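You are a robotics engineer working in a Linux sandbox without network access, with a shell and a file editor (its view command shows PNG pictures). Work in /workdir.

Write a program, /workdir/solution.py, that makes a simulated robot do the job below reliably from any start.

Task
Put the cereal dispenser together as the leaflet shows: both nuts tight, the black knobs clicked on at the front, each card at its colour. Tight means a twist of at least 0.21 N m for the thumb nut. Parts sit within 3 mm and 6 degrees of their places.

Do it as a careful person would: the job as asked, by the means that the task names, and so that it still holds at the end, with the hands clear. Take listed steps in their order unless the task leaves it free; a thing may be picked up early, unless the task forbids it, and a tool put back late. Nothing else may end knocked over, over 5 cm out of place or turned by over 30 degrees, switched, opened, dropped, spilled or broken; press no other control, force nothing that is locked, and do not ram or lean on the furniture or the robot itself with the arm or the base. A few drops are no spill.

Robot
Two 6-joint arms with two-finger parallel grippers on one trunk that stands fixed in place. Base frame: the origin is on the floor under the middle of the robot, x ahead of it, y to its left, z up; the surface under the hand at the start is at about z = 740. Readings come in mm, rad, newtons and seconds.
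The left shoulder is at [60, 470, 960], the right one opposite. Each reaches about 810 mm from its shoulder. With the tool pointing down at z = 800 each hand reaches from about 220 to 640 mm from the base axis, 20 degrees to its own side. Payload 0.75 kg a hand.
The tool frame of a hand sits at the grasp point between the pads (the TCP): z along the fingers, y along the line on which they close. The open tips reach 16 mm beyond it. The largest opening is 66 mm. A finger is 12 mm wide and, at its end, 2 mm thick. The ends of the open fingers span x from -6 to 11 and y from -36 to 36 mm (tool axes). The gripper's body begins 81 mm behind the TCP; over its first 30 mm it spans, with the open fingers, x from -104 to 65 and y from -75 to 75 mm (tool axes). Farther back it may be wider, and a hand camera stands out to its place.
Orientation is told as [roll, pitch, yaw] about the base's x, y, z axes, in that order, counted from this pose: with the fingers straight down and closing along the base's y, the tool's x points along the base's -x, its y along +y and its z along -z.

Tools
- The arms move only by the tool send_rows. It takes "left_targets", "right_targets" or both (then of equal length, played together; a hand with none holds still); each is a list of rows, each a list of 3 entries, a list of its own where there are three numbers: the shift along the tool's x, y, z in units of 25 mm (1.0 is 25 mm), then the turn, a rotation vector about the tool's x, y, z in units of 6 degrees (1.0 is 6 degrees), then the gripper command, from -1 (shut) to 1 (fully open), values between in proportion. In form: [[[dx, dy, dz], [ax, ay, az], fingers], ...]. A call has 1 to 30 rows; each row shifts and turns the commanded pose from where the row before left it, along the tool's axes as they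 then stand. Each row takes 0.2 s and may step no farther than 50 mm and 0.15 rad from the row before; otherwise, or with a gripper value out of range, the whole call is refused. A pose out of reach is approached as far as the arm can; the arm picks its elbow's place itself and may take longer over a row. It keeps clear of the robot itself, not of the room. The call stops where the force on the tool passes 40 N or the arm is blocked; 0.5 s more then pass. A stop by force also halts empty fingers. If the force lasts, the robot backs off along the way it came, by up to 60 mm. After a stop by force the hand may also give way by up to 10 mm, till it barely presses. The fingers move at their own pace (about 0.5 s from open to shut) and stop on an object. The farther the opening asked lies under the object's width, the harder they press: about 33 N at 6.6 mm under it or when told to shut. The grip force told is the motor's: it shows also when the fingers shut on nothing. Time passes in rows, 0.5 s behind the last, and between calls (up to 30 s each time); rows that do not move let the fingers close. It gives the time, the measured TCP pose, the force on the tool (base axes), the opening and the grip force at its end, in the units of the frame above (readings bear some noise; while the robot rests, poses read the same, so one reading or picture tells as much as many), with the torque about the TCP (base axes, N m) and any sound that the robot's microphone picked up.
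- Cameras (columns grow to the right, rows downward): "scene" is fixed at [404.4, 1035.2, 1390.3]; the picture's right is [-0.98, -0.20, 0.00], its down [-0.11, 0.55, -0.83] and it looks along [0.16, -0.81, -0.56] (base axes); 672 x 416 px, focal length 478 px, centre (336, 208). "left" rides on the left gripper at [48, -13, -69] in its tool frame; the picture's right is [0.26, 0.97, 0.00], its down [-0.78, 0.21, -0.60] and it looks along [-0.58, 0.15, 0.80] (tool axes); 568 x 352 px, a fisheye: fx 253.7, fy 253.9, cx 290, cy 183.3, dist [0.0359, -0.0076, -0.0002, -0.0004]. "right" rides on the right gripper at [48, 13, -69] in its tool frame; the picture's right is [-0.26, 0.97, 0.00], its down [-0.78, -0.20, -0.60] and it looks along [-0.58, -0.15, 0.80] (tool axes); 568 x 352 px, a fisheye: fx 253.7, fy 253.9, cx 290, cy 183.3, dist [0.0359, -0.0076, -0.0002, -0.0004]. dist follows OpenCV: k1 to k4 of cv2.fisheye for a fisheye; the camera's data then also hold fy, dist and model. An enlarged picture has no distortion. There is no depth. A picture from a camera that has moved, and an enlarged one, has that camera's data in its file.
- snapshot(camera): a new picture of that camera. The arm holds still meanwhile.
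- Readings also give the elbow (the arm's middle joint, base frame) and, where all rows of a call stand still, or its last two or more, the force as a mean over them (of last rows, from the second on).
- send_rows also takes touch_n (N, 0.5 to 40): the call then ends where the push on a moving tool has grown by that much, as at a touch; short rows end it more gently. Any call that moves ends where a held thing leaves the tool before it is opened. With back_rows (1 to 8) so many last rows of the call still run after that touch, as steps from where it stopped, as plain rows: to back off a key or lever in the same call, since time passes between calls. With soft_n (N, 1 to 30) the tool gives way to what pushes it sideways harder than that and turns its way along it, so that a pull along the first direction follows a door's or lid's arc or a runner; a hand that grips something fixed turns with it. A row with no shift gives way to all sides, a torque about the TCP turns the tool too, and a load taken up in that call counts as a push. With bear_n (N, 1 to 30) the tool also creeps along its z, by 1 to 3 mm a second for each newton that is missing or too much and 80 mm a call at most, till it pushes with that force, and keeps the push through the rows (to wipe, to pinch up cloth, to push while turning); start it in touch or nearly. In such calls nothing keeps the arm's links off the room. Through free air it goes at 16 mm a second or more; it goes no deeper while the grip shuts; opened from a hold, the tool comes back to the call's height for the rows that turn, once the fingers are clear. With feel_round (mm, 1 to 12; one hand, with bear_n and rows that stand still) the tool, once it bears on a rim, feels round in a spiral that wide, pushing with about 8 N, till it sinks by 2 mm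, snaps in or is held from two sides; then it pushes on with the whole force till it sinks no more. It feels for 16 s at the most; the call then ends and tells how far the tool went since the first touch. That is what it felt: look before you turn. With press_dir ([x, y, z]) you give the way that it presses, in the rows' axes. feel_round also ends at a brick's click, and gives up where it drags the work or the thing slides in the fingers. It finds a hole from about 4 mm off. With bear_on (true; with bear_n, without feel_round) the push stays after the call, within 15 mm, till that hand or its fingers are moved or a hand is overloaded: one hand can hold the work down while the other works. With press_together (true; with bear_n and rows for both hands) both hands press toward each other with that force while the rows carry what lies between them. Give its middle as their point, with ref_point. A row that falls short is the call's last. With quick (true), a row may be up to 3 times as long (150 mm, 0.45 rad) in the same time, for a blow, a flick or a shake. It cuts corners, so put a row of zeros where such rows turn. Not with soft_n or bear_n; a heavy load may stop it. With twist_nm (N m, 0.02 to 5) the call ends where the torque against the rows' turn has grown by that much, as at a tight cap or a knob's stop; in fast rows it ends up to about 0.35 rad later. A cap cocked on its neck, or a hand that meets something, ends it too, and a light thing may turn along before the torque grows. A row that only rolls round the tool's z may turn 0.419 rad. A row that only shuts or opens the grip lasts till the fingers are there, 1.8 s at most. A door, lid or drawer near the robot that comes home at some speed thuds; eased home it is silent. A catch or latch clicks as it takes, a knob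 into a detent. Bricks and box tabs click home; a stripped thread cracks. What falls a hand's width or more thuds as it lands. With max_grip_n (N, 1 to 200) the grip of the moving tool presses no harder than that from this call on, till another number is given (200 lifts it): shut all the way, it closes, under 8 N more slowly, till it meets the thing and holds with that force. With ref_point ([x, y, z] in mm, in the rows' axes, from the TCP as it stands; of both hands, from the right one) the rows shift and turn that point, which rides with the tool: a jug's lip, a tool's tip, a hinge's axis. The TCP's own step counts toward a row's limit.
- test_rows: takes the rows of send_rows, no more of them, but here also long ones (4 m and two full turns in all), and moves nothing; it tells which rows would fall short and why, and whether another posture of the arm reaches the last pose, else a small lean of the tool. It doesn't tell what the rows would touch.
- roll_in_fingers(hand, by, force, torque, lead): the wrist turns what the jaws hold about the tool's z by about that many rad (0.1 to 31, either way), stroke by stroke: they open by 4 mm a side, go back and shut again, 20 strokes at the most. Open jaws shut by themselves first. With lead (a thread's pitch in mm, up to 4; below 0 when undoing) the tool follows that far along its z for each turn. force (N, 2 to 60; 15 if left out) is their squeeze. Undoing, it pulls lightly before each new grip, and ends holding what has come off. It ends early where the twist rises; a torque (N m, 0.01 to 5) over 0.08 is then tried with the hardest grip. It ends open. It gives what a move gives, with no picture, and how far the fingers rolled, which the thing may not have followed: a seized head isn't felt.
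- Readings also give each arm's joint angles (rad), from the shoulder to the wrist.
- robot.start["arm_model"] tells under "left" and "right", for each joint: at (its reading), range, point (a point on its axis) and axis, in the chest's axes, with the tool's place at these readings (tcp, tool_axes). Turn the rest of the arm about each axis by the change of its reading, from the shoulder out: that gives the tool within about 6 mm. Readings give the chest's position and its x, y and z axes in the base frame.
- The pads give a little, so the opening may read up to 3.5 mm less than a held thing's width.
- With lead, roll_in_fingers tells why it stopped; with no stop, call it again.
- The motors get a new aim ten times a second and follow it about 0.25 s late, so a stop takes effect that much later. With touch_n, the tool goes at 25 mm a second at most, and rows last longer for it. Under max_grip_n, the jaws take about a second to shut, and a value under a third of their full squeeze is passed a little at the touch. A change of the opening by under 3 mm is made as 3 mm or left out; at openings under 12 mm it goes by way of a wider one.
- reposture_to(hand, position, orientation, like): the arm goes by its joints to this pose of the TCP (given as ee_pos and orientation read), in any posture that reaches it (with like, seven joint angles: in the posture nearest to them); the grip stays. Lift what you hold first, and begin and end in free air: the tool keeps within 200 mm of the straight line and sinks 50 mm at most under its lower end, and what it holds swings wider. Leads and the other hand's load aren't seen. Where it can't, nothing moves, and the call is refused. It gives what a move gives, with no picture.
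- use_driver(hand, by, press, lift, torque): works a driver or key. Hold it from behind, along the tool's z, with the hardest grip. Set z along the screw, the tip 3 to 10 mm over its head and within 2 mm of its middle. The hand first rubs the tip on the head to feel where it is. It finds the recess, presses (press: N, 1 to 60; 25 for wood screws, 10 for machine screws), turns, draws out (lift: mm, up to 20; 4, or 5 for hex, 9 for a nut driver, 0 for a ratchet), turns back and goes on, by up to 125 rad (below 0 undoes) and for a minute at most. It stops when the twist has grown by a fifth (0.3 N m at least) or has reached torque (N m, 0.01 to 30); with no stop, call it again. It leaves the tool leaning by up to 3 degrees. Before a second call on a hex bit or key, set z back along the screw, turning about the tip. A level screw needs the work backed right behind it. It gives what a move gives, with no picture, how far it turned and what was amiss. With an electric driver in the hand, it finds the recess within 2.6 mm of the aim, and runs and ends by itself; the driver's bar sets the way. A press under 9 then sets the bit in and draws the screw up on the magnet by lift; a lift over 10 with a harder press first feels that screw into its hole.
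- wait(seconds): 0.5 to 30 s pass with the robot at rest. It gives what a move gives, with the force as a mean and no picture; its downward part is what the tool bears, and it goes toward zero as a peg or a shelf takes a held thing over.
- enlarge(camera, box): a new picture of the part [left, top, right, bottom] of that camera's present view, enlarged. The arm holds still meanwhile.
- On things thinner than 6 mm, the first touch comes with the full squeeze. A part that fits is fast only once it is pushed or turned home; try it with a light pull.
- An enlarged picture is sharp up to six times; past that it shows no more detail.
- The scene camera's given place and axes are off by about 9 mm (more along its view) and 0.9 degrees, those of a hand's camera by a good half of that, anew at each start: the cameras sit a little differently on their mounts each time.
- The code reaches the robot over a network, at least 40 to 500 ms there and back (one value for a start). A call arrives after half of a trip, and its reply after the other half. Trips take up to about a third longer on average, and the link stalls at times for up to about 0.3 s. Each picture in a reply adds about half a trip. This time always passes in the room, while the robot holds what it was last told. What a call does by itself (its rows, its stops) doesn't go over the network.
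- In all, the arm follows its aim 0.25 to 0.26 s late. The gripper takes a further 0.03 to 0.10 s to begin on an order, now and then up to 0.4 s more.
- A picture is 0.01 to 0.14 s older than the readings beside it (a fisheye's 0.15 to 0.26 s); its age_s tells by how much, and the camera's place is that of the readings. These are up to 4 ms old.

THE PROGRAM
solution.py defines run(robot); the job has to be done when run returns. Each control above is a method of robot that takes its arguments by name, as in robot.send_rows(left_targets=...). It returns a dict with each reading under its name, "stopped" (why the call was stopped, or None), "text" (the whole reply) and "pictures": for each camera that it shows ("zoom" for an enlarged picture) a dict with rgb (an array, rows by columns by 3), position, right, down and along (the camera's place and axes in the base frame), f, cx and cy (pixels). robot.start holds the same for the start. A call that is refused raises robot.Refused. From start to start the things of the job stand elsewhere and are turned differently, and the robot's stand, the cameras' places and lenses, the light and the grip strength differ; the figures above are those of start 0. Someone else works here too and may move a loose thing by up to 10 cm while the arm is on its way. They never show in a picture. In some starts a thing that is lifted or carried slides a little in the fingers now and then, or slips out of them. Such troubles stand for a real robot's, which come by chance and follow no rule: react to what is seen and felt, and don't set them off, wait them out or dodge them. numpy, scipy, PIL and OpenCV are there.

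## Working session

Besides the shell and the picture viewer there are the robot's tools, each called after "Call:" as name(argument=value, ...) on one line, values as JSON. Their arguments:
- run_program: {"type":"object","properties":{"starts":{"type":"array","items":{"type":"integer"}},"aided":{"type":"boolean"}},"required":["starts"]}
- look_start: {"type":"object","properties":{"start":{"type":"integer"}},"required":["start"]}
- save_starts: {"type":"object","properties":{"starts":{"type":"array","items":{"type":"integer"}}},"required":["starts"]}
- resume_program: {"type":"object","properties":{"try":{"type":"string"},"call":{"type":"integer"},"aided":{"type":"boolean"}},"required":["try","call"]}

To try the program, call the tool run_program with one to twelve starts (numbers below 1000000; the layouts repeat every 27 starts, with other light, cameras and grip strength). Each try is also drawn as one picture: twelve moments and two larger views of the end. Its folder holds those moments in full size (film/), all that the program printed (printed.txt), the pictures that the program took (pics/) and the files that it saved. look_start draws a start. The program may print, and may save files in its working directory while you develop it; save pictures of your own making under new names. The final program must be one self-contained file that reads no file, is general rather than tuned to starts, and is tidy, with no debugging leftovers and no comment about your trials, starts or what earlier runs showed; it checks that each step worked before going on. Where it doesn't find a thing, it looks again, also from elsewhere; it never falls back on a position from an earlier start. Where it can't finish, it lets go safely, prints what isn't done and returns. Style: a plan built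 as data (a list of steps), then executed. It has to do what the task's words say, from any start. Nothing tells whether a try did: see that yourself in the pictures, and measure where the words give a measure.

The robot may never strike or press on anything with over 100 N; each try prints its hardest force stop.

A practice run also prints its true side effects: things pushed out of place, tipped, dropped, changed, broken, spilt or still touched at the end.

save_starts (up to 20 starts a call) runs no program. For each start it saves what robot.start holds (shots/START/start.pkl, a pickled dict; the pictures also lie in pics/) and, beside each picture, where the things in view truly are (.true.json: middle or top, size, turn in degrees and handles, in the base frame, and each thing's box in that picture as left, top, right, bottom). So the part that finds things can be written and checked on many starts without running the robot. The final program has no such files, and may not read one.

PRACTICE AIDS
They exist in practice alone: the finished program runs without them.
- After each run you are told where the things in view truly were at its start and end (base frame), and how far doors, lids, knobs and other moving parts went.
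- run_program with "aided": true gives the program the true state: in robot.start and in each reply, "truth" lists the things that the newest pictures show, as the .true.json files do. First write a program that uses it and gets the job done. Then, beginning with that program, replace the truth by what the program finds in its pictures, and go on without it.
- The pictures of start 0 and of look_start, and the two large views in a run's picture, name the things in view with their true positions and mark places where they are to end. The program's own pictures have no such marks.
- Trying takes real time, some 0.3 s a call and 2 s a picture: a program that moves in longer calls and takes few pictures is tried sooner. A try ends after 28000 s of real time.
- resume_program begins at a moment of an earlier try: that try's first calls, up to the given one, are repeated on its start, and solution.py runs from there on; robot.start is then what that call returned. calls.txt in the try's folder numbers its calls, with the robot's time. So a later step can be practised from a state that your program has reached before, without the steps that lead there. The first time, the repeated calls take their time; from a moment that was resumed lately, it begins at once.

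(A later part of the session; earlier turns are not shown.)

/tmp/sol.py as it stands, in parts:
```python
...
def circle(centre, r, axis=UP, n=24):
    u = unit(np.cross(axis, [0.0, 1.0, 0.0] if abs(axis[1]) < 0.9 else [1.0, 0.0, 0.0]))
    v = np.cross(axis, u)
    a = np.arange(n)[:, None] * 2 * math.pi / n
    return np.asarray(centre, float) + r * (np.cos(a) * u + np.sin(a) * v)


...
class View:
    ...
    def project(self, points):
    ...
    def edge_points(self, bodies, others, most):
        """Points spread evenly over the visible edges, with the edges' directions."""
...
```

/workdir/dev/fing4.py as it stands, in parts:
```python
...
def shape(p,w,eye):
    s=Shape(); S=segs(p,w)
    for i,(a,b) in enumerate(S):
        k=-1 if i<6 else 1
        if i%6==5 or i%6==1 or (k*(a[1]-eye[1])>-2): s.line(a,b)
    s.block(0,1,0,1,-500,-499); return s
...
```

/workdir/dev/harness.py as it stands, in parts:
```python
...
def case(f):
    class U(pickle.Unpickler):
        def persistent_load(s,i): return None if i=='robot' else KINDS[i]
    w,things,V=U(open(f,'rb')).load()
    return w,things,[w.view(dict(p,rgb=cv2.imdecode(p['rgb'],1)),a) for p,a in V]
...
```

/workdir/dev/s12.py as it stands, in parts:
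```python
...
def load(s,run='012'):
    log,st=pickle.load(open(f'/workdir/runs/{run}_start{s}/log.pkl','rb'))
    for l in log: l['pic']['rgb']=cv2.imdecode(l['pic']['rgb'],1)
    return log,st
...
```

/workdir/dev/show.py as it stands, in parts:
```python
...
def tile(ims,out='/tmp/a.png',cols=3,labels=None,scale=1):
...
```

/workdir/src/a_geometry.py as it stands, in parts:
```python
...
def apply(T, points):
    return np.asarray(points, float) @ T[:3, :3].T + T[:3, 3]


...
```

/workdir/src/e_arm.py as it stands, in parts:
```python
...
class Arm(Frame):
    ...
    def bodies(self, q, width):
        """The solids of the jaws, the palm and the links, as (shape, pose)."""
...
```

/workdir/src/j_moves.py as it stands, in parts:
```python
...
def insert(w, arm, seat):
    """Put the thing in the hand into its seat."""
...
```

```bash
cd /workdir; cat src/d_vision.py
```

```text
# ------------------------------------------------------------------------------------------------
# Vision: find shapes on the table, and fit their edges to pictures.
# ------------------------------------------------------------------------------------------------


class View:
    """A picture with its camera's pose T. Blinds are (shape, pose in the camera's frame)."""

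    def __init__(self, picture, camera=None):
        self.picture, self.camera, self.blinds = picture, camera, []
        self.q = self.stray = None
        self.rgb = np.ascontiguousarray(picture["rgb"])
        self.height, self.width = self.rgb.shape[:2]
        u, _, v = np.linalg.svd(np.array([picture[k] for k in ("right", "down", "along")]).T)
        self.told = pose(picture["position"], u @ v)
        self.T = self.told if camera is None else camera.T
        self.f, self.fisheye = float(picture["f"]), picture.get("model") == "fisheye"
        self.levels = {}

    def tones(self, level=0):
        """The picture on a scale that lifts dark tones, smoothed for steps of 2 ** level pixels."""
        if level not in self.levels:
            if level == 0:
                self.levels[0] = cv2.GaussianBlur(np.log(self.rgb.astype(np.float32) + 22), (0, 0), 0.7)
            else:
                self.levels[level] = cv2.GaussianBlur(self.tones(), (0, 0), 0.5 * 2 ** level)
        return self.levels[level]

    def project(self, points):
        c = (np.asarray(points, float) - self.T[:3, 3]) @ self.T[:3, :3]
        p = self.picture
        if self.fisheye:
            r = np.hypot(c[..., 0], c[..., 1]) + 1e-9
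            t = np.arctan2(r, c[..., 2])
            k = p["dist"]
            s = t * (1 + t * t * (k[0] + t * t * (k[1] + t * t * (k[2] + t * t * k[3])))) / r
            s = np.where(t < 1.06, s, 1e3)
            return np.stack([p["f"] * s * c[..., 0] + p["cx"], p["fy"] * s * c[..., 1] + p["cy"]], -1) - PIXEL
        z = np.maximum(c[..., 2], 1e-3)
        return np.stack([self.f * c[..., 0] / z + p["cx"], self.f * c[..., 1] / z + p["cy"]], -1)

    def inside(self, uv, border=3):
        return ((uv[..., 0] > border) & (uv[..., 0] < self.width - 1 - border)
                & (uv[..., 1] > border) & (uv[..., 1] < self.height - 1 - border))

    def sees(self, points, own=(), others=()):
        """Which points are in the picture and not hidden by these (shape, pose) pairs."""
        seen = self.inside(self.project(points))
        blinds = [(shape, self.T @ T, 1.5) for shape, T in self.blinds]
        for shape, T, margin in [(*o, -0.35) for o in own] + blinds + [(*o, 0.8) for o in others]:
            if seen.any() and not shape.clear:
                back = inv(T)
                seen[seen] = ~shape.hides(apply(back, self.T[:3, 3]), apply(back, points[seen]), margin)
        return seen

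    def read(self, image, uv):
        flat = np.clip(uv, -1e4, 1e4).reshape(-1, uv.shape[-2], 2).astype(np.float32)
        got = cv2.remap(image, flat, None, cv2.INTER_LINEAR, borderMode=cv2.BORDER_REPLICATE)
        return got.reshape(uv.shape[:-1] + image.shape[2:])

    def colour(self, points, own, others):
        """The median colour at those of a body's points that can be seen, or None."""
        points = points[self.sees(points, [own], others)]
        return np.median(self.read(self.rgb, self.project(points)), 0) if len(points) > 2 else None

    def edge_points(self, bodies, others, most):
        """Points spread evenly over the visible edges, with the edges' directions."""
        eye = self.T[:3, 3]
        ends = np.concatenate([apply(T, shape.segments(apply(inv(T), eye))) for shape, T in bodies])
        steps = np.linspace(0, 1, 9)[None, :, None]
        fine = ends[:, :1] + (ends[:, 1:] - ends[:, :1]) * steps
        uv = self.project(fine)
        pixels = np.minimum(norm(np.diff(uv, axis=1), axis=2), 300)
        pixels *= self.inside(uv[:, 1:], -60) | self.inside(uv[:, :-1], -60)
        total = np.cumsum(pixels.ravel())
        if total[-1] < 30:
            return np.zeros((0, 3)), np.zeros((0, 3))
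        marks = np.arange(1.5, total[-1], max(3.0, total[-1] / most))
        piece = np.searchsorted(total, marks)
        share = 1 - (total[piece] - marks) / pixels.ravel()[piece]
        edge = piece // 8
        way = ends[edge, 1] - ends[edge, 0]
        points = ends[edge, 0] + way * ((piece % 8 + share) / 8)[:, None]
        seen = self.sees(points, bodies, others)
        return points[seen], (way / norm(way, axis=1, keepdims=True))[seen]

    def gauge(self, points, ways, pivot):
        """Pixels, edge normals, and how far each point moves along its normal with a twist."""
        uv = self.project(points)
        slope = np.stack([self.project(points + 0.05 * e) - uv for e in np.eye(3)], 2) / 0.05
        tangent = np.einsum("nij,nj->ni", slope, ways)
        tangent /= norm(tangent, axis=1, keepdims=True) + 1e-9
        normal = tangent[:, ::-1] * [1, -1]
        pull = np.clip(np.einsum("ni,nij->nj", normal, slope), -60, 60)
        return uv, normal, np.c_[pull, np.cross(points - pivot, pull)]

    def crossings(self, uv, normal, reach, level, keep=5):
        """The strongest picture edges along each normal: their offsets (pixels) and strengths."""
        step = 2 ** level
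        k = np.arange(-reach - 2, reach + 3) * step
        tangent = normal[:, ::-1] * [-1, 1]
        line = uv[:, None] + k[None, :, None] * normal[:, None]
        rows = [self.read(self.tones(level), line + s * step * tangent[:, None]) for s in (-2, -1, 0, 1, 2)]
        mean = sum(rows) / 5
        across = norm(mean[:, 2:] - mean[:, :-2], axis=2)
        lengthwise = norm(rows[4] + rows[3] - rows[1] - rows[0], axis=2)[:, 1:-1] / 3
        a, b, c = across[:, :-2], across[:, 1:-1], across[:, 2:]
        backdrop = cv2.blur(across, (11, 1))[:, 1:-1]
        power = np.maximum(0, np.minimum(b - 1.6 * lengthwise[:, 1:-1], 2 * (b - 0.8 * backdrop)) - 0.004)
        strength = power / (power + 0.03) * ((b > a) & (b >= c) & self.inside(line[:, 2:-2], 1))
        offset = k[2:-2] + step * np.clip((a - c) / (2 * (a - 2 * b + c) - 1e-9), -0.5, 0.5)
        best = np.argsort(-strength, axis=1)[:, :keep]
        return np.take_along_axis(offset, best, 1), np.take_along_axis(strength, best, 1)


PIXEL = 0.5


@dataclass
class Fit:
    move: np.ndarray        # the rigid motion that lays the bodies onto the pictures
    info: np.ndarray        # what the pictures alone tell about a twist about the pivot
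    twist: np.ndarray       # the twist that the pictures alone ask for, times info
    match: float            # mean strength of the picture edges right under the model's edges
    count: int              # how many edge points were looked at
    firm: float = 0.0       # the match of those edges that fix the worst matched direction


def fit(views, bodies, pivot, cov, others=(), most=700, starts=24):
    """Move the bodies (shape, pose) as one, within the covariance, onto the pictures' edges."""
    rng = np.random.default_rng(1)
    values, vectors = np.linalg.eigh(cov)
    root = vectors * np.sqrt(np.maximum(values, 1e-12))
    z = np.zeros(6)
    scale = 1.0
    for stage in range(4):
        move = motion(root @ z, pivot)
        placed = [(shape, move @ T) for shape, T in bodies]
        parts = []
        for view in views:
            points, ways = view.edge_points(placed, others, most if stage else most * 2 // 3)
            if len(points) < 6:
                continue
            uv, normal, J = view.gauge(points, ways, apply(move, pivot))
            doubt = scale * float(np.percentile(norm(J @ root, axis=1), 70))
            wanted = 2.8 * doubt + 3 if stage < 2 else 5
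            level = int(np.clip(math.ceil(math.log2(wanted / 30)), 0, 3))
            offset, strength = view.crossings(uv, normal, int(min(40, wanted / 2 ** level + 2)), level)
            blur = np.hypot(0.8 * 2 ** level, 0.22 * norm(J[:, :3], axis=1))
            parts.append((J, offset, strength, blur, np.full(len(J), doubt)))
        if not parts:
            return Fit(np.eye(4), np.zeros((6, 6)), np.zeros(6), 0.0, 0)
        J, offset, strength, blur, doubt = (np.concatenate(p) for p in zip(*parts))
        G = J @ root
        share = min(0.25, 60 / len(J))

        def assign(steps, width):
            miss = (offset - (steps @ G.T)[..., None]).astype(np.float32)
            return miss, strength * np.exp(-0.5 * (miss / width[:, None].astype(np.float32)) ** 2)

        def worth(steps, width):
            return share * assign(steps, width)[1].max(2).sum(1) - 0.25 * ((steps + z) ** 2).sum(1)

        steps = np.zeros((1, 6))
        widths = [1.6 * blur, blur, blur, blur]
        if stage < 2:
            wide = np.maximum(0.3 * doubt, 1.5 * blur)
            trials = rng.normal(size=(12 * starts, 6)) * scale * rng.uniform(0.4, 1.3, (12 * starts, 1))
            steps = np.vstack([steps, trials[np.argsort(-worth(trials, wide))[:starts >> stage]]])
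            widths = [wide ** (1 - t) * blur ** t for t in (0, 0, 0.2, 0.4, 0.6, 0.8, 1, 1)]
        for width in widths:
            miss, near = assign(steps, width)
            near = near ** 2
            total = near.sum(2)
            pull = (near * miss).sum(2) / (total + 1e-9)
            weight = share * total / (total + 0.05) / width ** 2
            H = np.einsum("mn,ni,nj->mij", weight, G, G, optimize=True) + np.eye(6)
            steps = steps + 1.3 * np.linalg.solve(H, ((weight * pull) @ G - steps - z)[..., None])[..., 0]
        best = steps[np.argmax(worth(steps, blur))]
        z = z + best
        scale *= 0.35
    info = (J.T * weight[0]) @ J
    twist = root @ z
    under = assign(best[None], blur)[1].max(2)[0]
    shares = np.square(J[:, :3] / (norm(J[:, :3], axis=1, keepdims=True) + 1e-9) @ bodies[0][1][:3, :3]).T
    firm = ((shares @ under + 4 * under.mean()) / (shares.sum(1) + 4)).min()
    return Fit(motion(twist, pivot), info, info @ twist + np.linalg.pinv(root.T) @ z, float(under.mean()), len(J), float(firm))


class Floor:
    """The edges that some views show on level planes over a window (x0, x1, y0, y1) of the table."""

    def __init__(self, views, window, cell=2.0, others=()):
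        self.views, self.cell, self.others, self.fields = views, cell, others, {}
        self.xs, self.ys = np.arange(window[0], window[1], cell), np.arange(window[2], window[3], cell)

    def field(self, z):
        """Edge strength times the cosine and sine of twice the direction, z over the table."""
        if z in self.fields:
            return self.fields[z]
        size = len(self.xs), len(self.ys)
        xs, ys = (v[0] + self.cell * (1.5 + 4 * np.arange(-(-len(v) // 4))) for v in (self.xs, self.ys))
        grid = np.stack([*np.meshgrid(xs, ys), np.full((len(ys), len(xs)), TABLE + z)], -1)
        total, weights = np.zeros((size[1], size[0], 2), np.float32), np.full(size[::-1], 0.25, np.float32)

        def fine(coarse):
            return cv2.resize(coarse.astype(np.float32), None, fx=4, fy=4)[:size[1], :size[0]]

        for view in self.views:
            seen = view.sees(grid.reshape(-1, 3), others=self.others).reshape(grid.shape[:2])
            seen = cv2.erode(seen.astype(np.uint8), np.ones((3, 3), np.uint8))
            if seen.sum() < 4:
                continue
            rays = grid - view.T[:3, 3]
            pixels = self.cell * view.f * np.abs(rays[..., 2]) ** 0.5 / norm(rays, axis=2) ** 1.5
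            level = int(np.clip(round(math.log2(np.median(pixels[seen > 0]))), 0, 2))
            image = view.read(view.tones(level), fine(view.project(grid)))
            gx, gy = cv2.Sobel(image, cv2.CV_32F, 1, 0, scale=0.25), cv2.Sobel(image, cv2.CV_32F, 0, 1, scale=0.25)
            a, b = (cv2.transform(m, np.ones((1, 3), np.float32)) for m in (gx * gx - gy * gy, 2 * gx * gy))
            square = cv2.magnitude(a, b) + 1e-9
            power = np.maximum(0, np.sqrt(square) - 0.9 * cv2.blur(np.sqrt(square), (7, 7)) - 0.002)
            weight = fine(seen * np.minimum(1, pixels) ** 2)
            total += cv2.merge([a, b]) * (weight * power / (power + 0.02) / square)[..., None]
            weights += weight
        self.fields[z] = cv2.split(cv2.GaussianBlur(total / weights[..., None], (0, 0), 0.9))
        return self.fields[z]

    def search(self, kind, count):
        """The likeliest upright poses of such a thing on the table, best first, with their scores."""
        ends = np.array(kind.shape.outline, float)
        reach = norm(ends[..., :2], axis=2).max()
        pad = int(reach / self.cell) + 2
        length = norm(ends[:, 1] - ends[:, 0], axis=1)
        marks = (np.arange(72) + 0.5) * length.sum() / 72
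        edge = np.searchsorted(np.cumsum(length), marks)
        way = (ends[edge, 1] - ends[edge, 0]) / length[edge, None]
        points = ends[edge, 1] - way * (np.cumsum(length)[edge] - marks)[:, None]
        heights = 3 * (points[:, 2] / 3).round()
        fields = {z: [np.pad(part, pad) for part in self.field(z)] for z in np.unique(heights)}
        rows, columns = len(self.ys), len(self.xs)
        best, best_yaw = np.full((rows, columns), -1e9, np.float32), np.zeros((rows, columns), np.float32)
        first, span = (-110 * DEG, 40 * DEG) if kind is LEAFLET else (0, kind.period)
        turns = max(1, math.ceil(span * reach / (2.6 * self.cell)))
        for yaw in first + np.arange(turns) * span / turns:
            total = np.zeros((rows, columns), np.float32)
            cells = np.rint(points @ rz(yaw).T / self.cell).astype(int) + pad
            phase = 2 * (np.arctan2(way[:, 1], way[:, 0]) + yaw) + math.pi
            for (i, j, _), z, a in zip(cells, heights, phase):
                for part, factor in zip(fields[z], (math.cos(a), math.sin(a))):
                    cv2.scaleAdd(part[j:j + rows, i:i + columns], factor, total, total)
            best_yaw[total > best] = yaw
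            best = np.maximum(best, total)
        found = []
        for _ in range(count):
            j, i = np.unravel_index(np.argmax(best), best.shape)
            found.append((float(best[j, i]) / len(points), on_table(self.xs[i], self.ys[j], float(best_yaw[j, i]))))
            cv2.circle(best, (int(i), int(j)), int(np.clip(0.4 * reach, 16, 60) / self.cell), -1e9, -1)
        return found
```

```bash
cd /workdir; cat > /tmp/t.py <<'E'
import sys; sys.path.insert(0,'dev')
from harness import *
from show import tile
ims=[]
for n in (286,385):
    w,things,views=case(f'runs/035_start31/case_{n:04d}.pkl')
    pan=w.of(PAN)[0]
    for v in views:
        im=(255*(v.rgb/255.)**.7).astype(np.uint8)
        ims.append(im if im.shape[1]<700 else cv2.resize(im,(672,416)))
        print(im.shape)
tile(ims,'/tmp/a.png',3)
E
python3 /tmp/t.py; cat dev/show.py | head -20
```

```text
(352, 568, 3)
(416, 672, 3)
(568, 568, 3)
(352, 568, 3)
(416, 672, 3)
(568, 568, 3)
import numpy as np, cv2
def tile(ims,out='/tmp/a.png',cols=3,labels=None,scale=1):
    ims=[cv2.resize(i,None,fx=scale,fy=scale,interpolation=cv2.INTER_AREA if scale<1 else cv2.INTER_CUBIC) if scale!=1 else i for i in ims]
    h=max(i.shape[0] for i in ims);w=max(i.shape[1] for i in ims);rows=(len(ims)+cols-1)//cols
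    m=np.zeros((h*rows,w*cols,3),np.uint8)
    for k,i in enumerate(ims):
        if i.ndim==2: i=np.dstack([i]*3)
        y,x=k//cols*h,k%cols*w; m[y:y+i.shape[0],x:x+i.shape[1]]=i
        if labels: cv2.putText(m,str(labels[k]),(x+4,y+16),0,0.5,(0,0,0),3); cv2.putText(m,str(labels[k]),(x+4,y+16),0,0.5,(255,255,0),1)
    cv2.imwrite(out,m[:,:,::-1])
```

View /tmp/a.png

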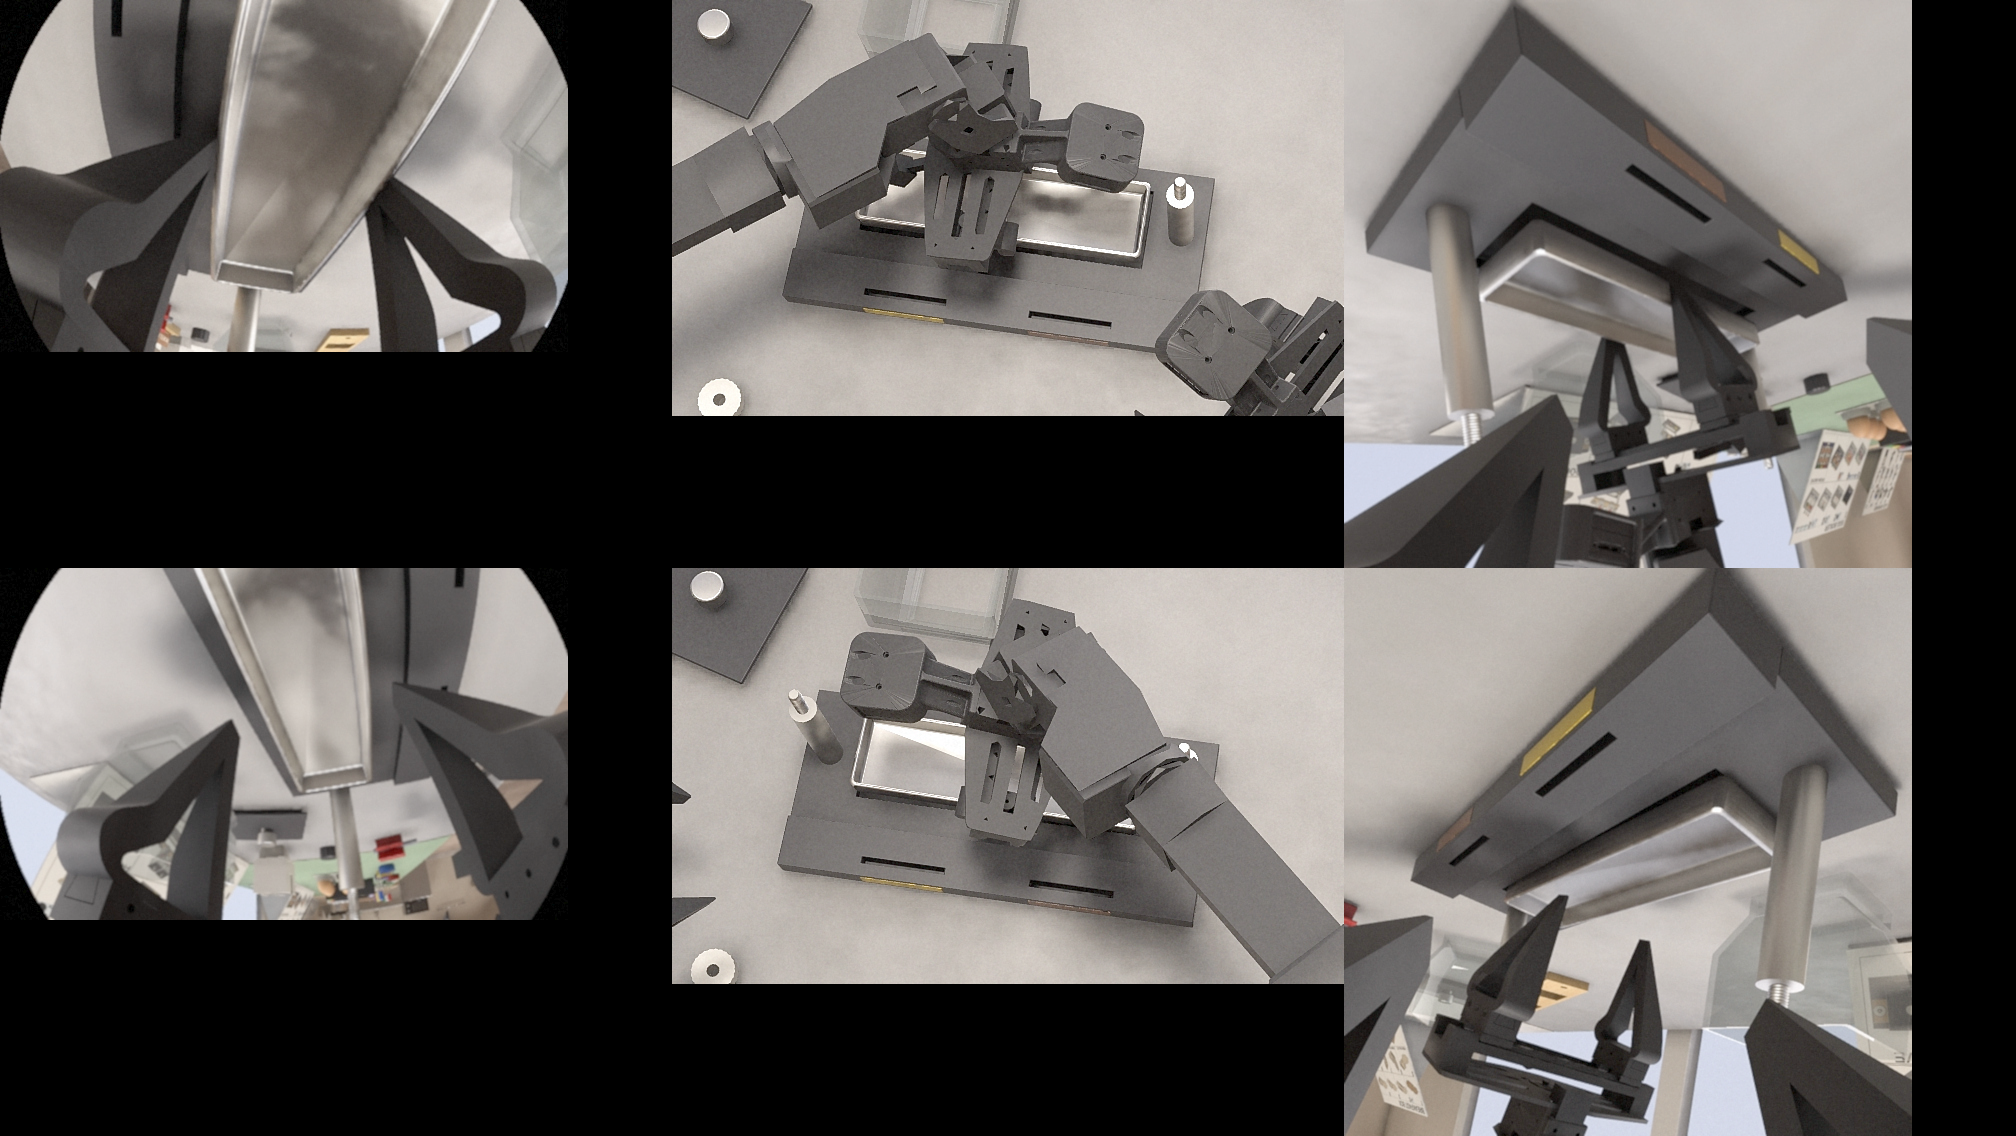

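View /workdir/runs/035_start31/v0286_stand.jpg

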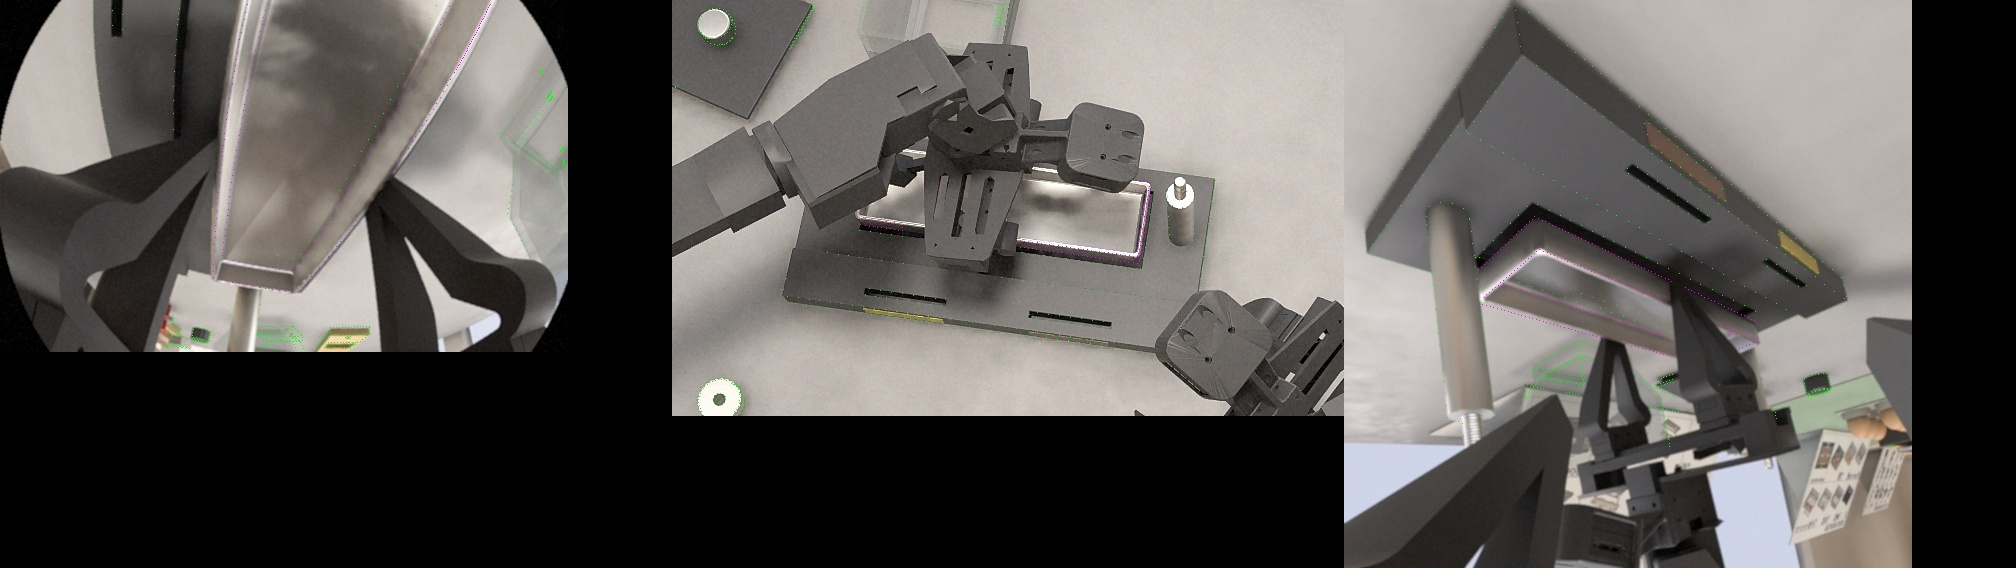

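```bash
cd /workdir; cat > /tmp/t.py <<'E'
import sys; sys.path.insert(0,'dev')
from harness import *
from show import tile
ims=[]
w,things,views=case(f'runs/035_start31/case_0286.pkl')
pan=w.of(PAN)[0]
for v,box,up in ((views[2],(120,190,320,370),4),(views[0],(190,130,390,310),4)):
    im=cv2.resize((255*(v.rgb/255.)**.7).astype(np.uint8),None,fx=up,fy=up,interpolation=cv2.INTER_CUBIC)
    im2=im.copy()
    p,_=v.edge_points([pan.body],w.bodies([pan]),500)
    for u in np.rint((v.project(p)+.5)*up-.5).astype(int): cv2.circle(im2,tuple(map(int,u)),1,(255,0,255),-1)
    b=np.array(box)*up
    ims+=[im[b[1]:b[3],b[0]:b[2]],im2[b[1]:b[3],b[0]:b[2]]]
tile(ims,'/tmp/a.png',2)
E
python3 /tmp/t.py; python3 - <<'E'
import json,glob
for f in sorted(glob.glob('/workdir/shots/0/**/*scene*.true.json',recursive=True))[:1]:
    d=json.load(open(f))
    for t in (d if isinstance(d,list) else d.get('things',d)):
        if 'pan' in str(t): print(t)
E
```

```text
{'name': 'crumb pan', 'centre': [319.0, 144.0, 749.0], 'size': [200.0, 56.0, 18.0], 'yaw': -85.0, 'tilt': 0, 'foot_top_z': [740.0, 758.0], 'box': [430, 200, 462, 259]}
```

View /tmp/a.png

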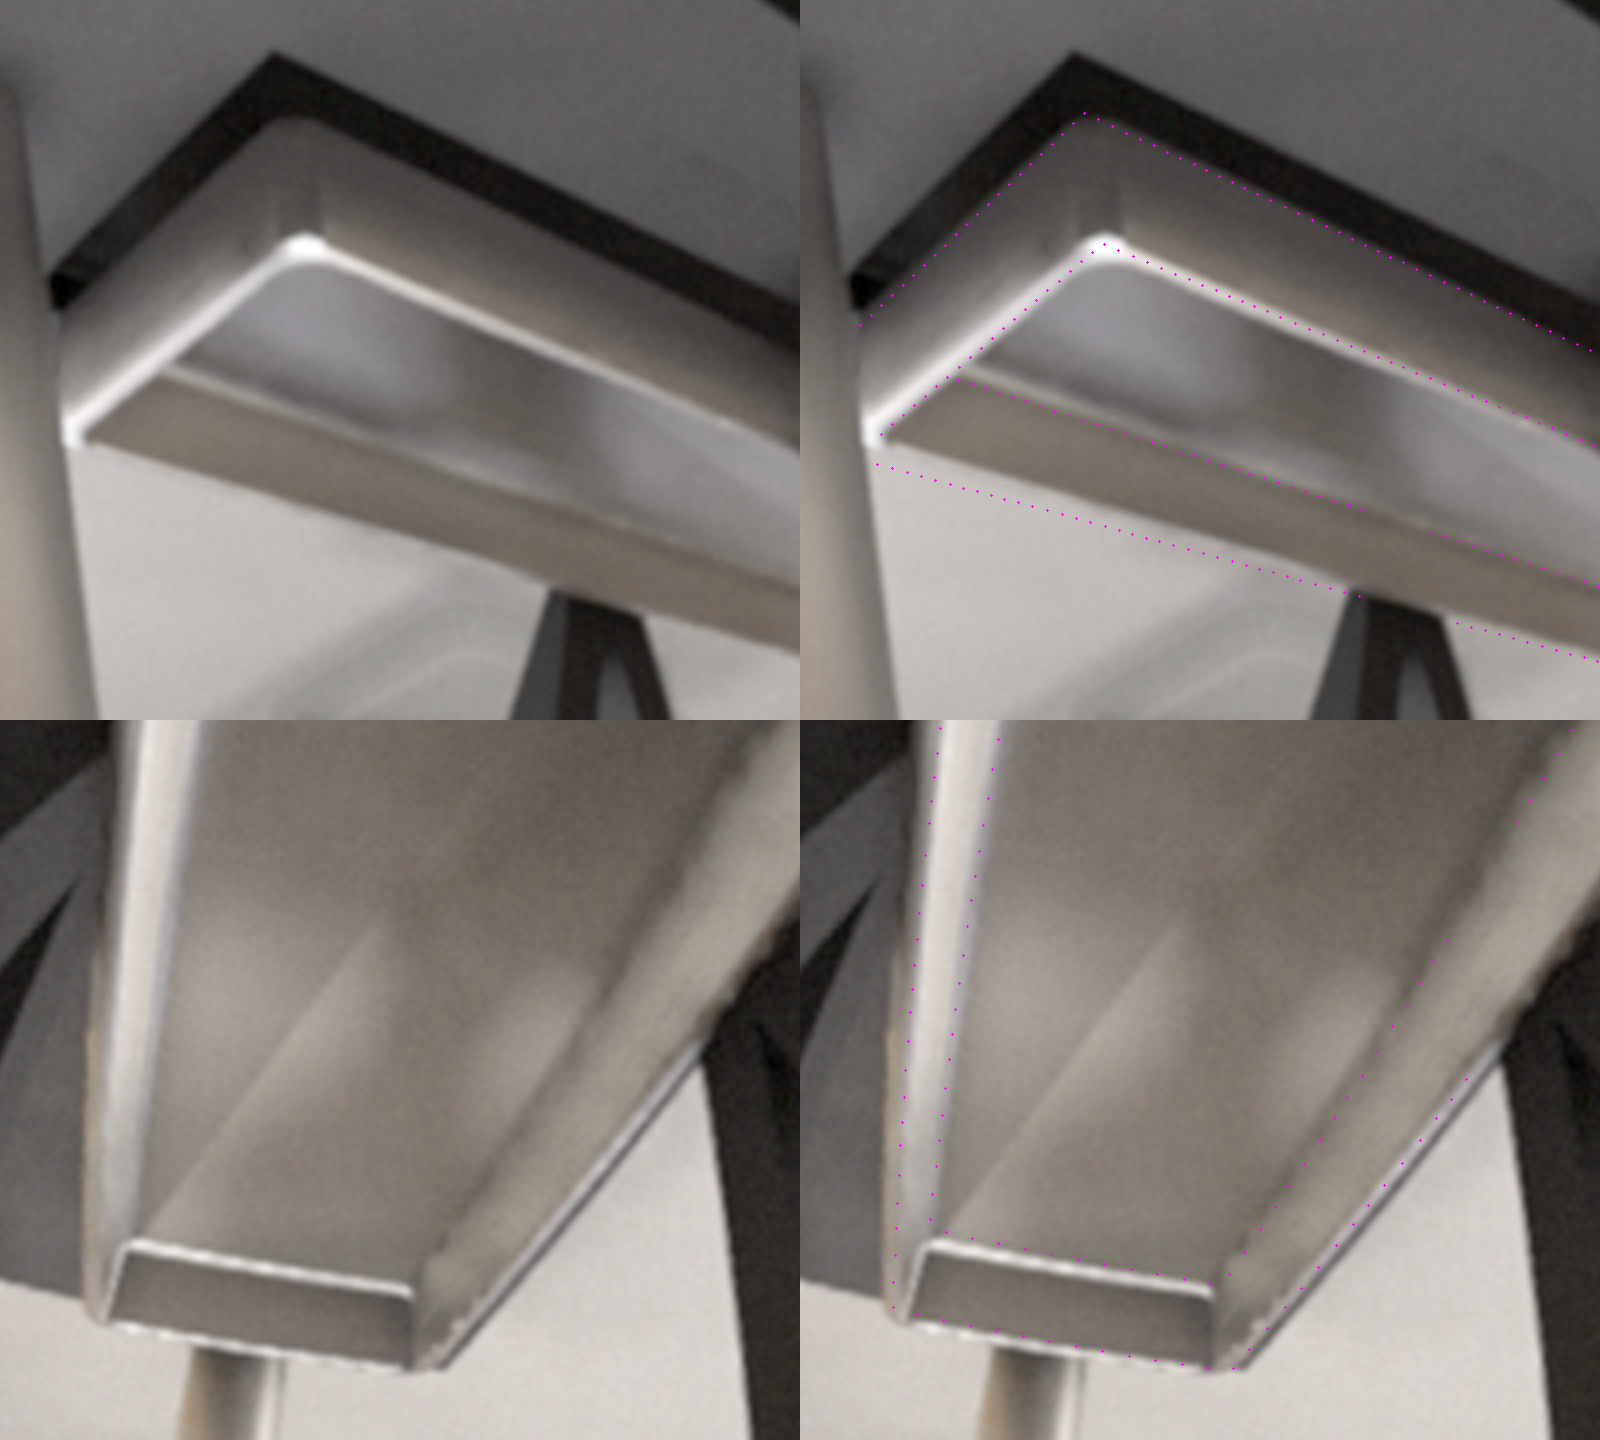

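```bash
cd /workdir; cat dev/remodel.py; sed -n 1,60p dev/vf.py; ls runs/03[1-5]*/v*_pan.jpg | wc -l
```

```text
from harness import *
import inspect
SRC=open('/workdir/src/c_parts.py').read()
GL=['STATION','POST','AXIS','POST_TOP','STUD_TOP','SLOT','PADDLES']
def maker(kind):
    if kind is CARD: body='def f():\n    return box_shape(28, 2, 42)\n'
    else: body=re.search(r'def %s_shape\(\):\n(.+\n)+'%kind.name,SRC).group(0).replace(kind.name+'_shape','f')
    p={g:getattr(lib,g) for g in GL if re.search(r'\b%s\b'%g,body)}
    def r(m):
        v=float(m.group(0))
        if v<1.2 or (v==6 and kind is WHEEL) or (v==3 and kind is WHEEL): return m.group(0)
        p[m.group(0)]=v; return f'p["{m.group(0)}"]'
    body=re.sub(r'(?<![\w.\[])\d+\.?\d*',r,body); body=body.replace('r if r > p["4"]','r if r > 5')
    for g in GL: body=re.sub(r'\b%s\b'%g,f'p["{g}"]',body)
    code=compile(body,'m','exec')
    def f(p):
        d=dict(vars(lib),p=p); exec(code,d); return d['f']()
    return f,p
def data(kind,runs,most):
    D=[]; fs=[f for r in runs for f in glob.glob(f'/workdir/runs/{r}*/case_*.pkl')]; np.random.default_rng(0).shuffle(fs)
    for f in fs:
        w,things,views=case(f)
        for t in things:
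            if t.kind is kind:
                if locate(w,t,views)<.33: continue
                D+=[[w.recall(v),t.T.copy(),1,w.bodies([t])] for v in views]
        if len(D)>=most: break
    return D
def run(kind,runs,most=70,its=6,fix=()):
    f,p=maker(kind); p0=dict(p); D=data(kind,runs,most); keys=[k for k in p if k not in fix]
    for it in range(its):
        H=np.eye(len(keys))*.3; g=np.array([.3*(p0[k]-p[k]) for k in keys]); sh=f(p); shs=[f({**p,k:p[k]+.01}) for k in keys]
        med=np.median([d[2] for d in D])
        for d in D:
            v,T,m,others=d; c=apply(T,sh.middle)
            r=fit([v],[(sh,T)],c,spread(T,1.,40/sh.radius,c),others,starts=4); T=d[1]=r.move@T; d[2]=r.match
            if it and r.match<.8*med or r.count<40: continue
            eye=apply(inv(T),v.T[:3,3]); S=sh.segments(eye); dS=[(x.segments(eye)-S)/.01 for x in shs]
            ln=norm(S[:,1]-S[:,0],axis=1); e=np.concatenate([[i]*max(1,int(l/2)) for i,l in enumerate(ln)]); fr=np.concatenate([(np.arange(max(1,int(l/2)))+.5)/max(1,int(l/2)) for l in ln])[:,None]
            P=apply(T,S[e,0]*(1-fr)+S[e,1]*fr); ok=v.sees(P,[(sh,T)],others); e,fr,P=e[ok],fr[ok],P[ok]
            if len(P)<10: continue
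            W=(S[e,1]-S[e,0])@T[:3,:3].T; uv,n,J=v.gauge(P,W,c)
            Jp=np.array([(((x[e,0]*(1-fr)+x[e,1]*fr)@T[:3,:3].T)*J[:,:3]).sum(1) for x in dS]).T
            off,st=v.crossings(uv,n,14,0); px=norm(J[:,:3],axis=1); wd=np.hypot(.7,px*max(.25,1.1*.65**it))
            w=(st*np.exp(-.5*(off/wd[:,None])**2))**2; tot=w.sum(1); pull=(w*off).sum(1)/(tot+1e-9); w=tot/(tot+.05)/np.hypot(1,.2*px)**2*.1
            A=np.c_[J,Jp]; HH=(A.T*w)@A+np.diag([.3]*3+[3000]*3+[0]*len(keys)); gg=(A.T*w)@pull
            K=np.linalg.solve(HH[:6,:6],HH[:6,6:]); H+=HH[6:,6:]-HH[6:,:6]@K; g+=gg[6:]-K.T@gg[:6]
        dp=np.linalg.solve(H,g)*1.2
        for k,x in zip(keys,dp): p[k]+=x
        if not it: m0=np.mean([d[2] for d in D])
    sd=np.sqrt(np.diag(np.linalg.inv(H)))
    print(kind.name,' '.join(f'{k}>{p[k]:.1f}({s:.1f})' for k,s in zip(keys,sd) if s<1.2),'match',round(m0,3),np.mean([d[2] for d in D]).round(3),len(D),flush=True)
    return p,D,f(p)
if __name__=='__main__':
    ims=[]
    for name in sys.argv[2:]:
        name,*fix=name.split(':')
        p,D,sh=run(KINDS[name],sys.argv[1].split(','),fix=fix); D=[d for d in D if not d[0].fisheye or name!='STAND']; D.sort(key=lambda d:-d[2])
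        ims+=[overlay(v,[(sh,T)],o,most=1200) for v,T,m,o in D[:len(D)*2//3:max(1,len(D)*2//9)][:3]]
    tile(ims,'/tmp/a.png',3)
from measure import *
ims=[];lab=[]
L,T=pickle.load(open(f'/workdir/runs/008_start14/log.pkl','rb'))
for k,l in enumerate(L):
    if l['tag']!='fingers' or l['side']!='right': continue
    im=l['pic']['rgb']; im=(255*(im/255.)**.5).astype(np.uint8)
    ims.append(im); lab.append(f"{k} {l['side']} {l['width']}")
tile(ims[1::2][:3]+ims[0::2][:3],'/tmp/a.png',3,lab[1::2][:3]+lab[0::2][:3])
ims=[]
L,T=pickle.load(open(f'/workdir/runs/007_start12/log.pkl','rb'))
for k,l in enumerate(L):
    if l['tag']=='hand': im=l['pic']['rgb']; im=(255*(im/255.)**.5).astype(np.uint8); ims.append(im)
print(len(ims),[ (k,list(l.keys())) for k,l in enumerate(L) if l['tag']=='hand'][:2])
tile(ims[:8],'/tmp/b.png',4,None,.8)
96
```

```bash
cd /workdir; cat > /tmp/t.py <<'E'
import sys; sys.path.insert(0,'dev')
from harness import *
from show import tile
ims=[];lab=[]
for d in ('035_start31','035_start6','035_start34'):
    k=0
    for f in sorted(glob.glob(f'runs/{d}/v*_pan.jpg')):
        n=os.path.basename(f)[1:5]
        w,things,views=case(f'runs/{d}/case_{n}.pkl')
        pan=w.of(PAN)[0]
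        if pan.parent is None and k<1:
            k+=1
            for v in views:
                uv=v.project(apply(pan.T,(60,0,9))); 
                c=np.clip(uv.astype(int),[110,80],[v.width-110,v.height-80])
                im=(255*(v.rgb/255.)**.7).astype(np.uint8)[c[1]-80:c[1]+80,c[0]-110:c[0]+110]
                ims.append(cv2.resize(im,None,fx=3,fy=3,interpolation=cv2.INTER_CUBIC)); lab.append(d+n)
tile(ims,'/tmp/a.png',2,lab)
E
python3 /tmp/t.py
```

```text
(no output)
```

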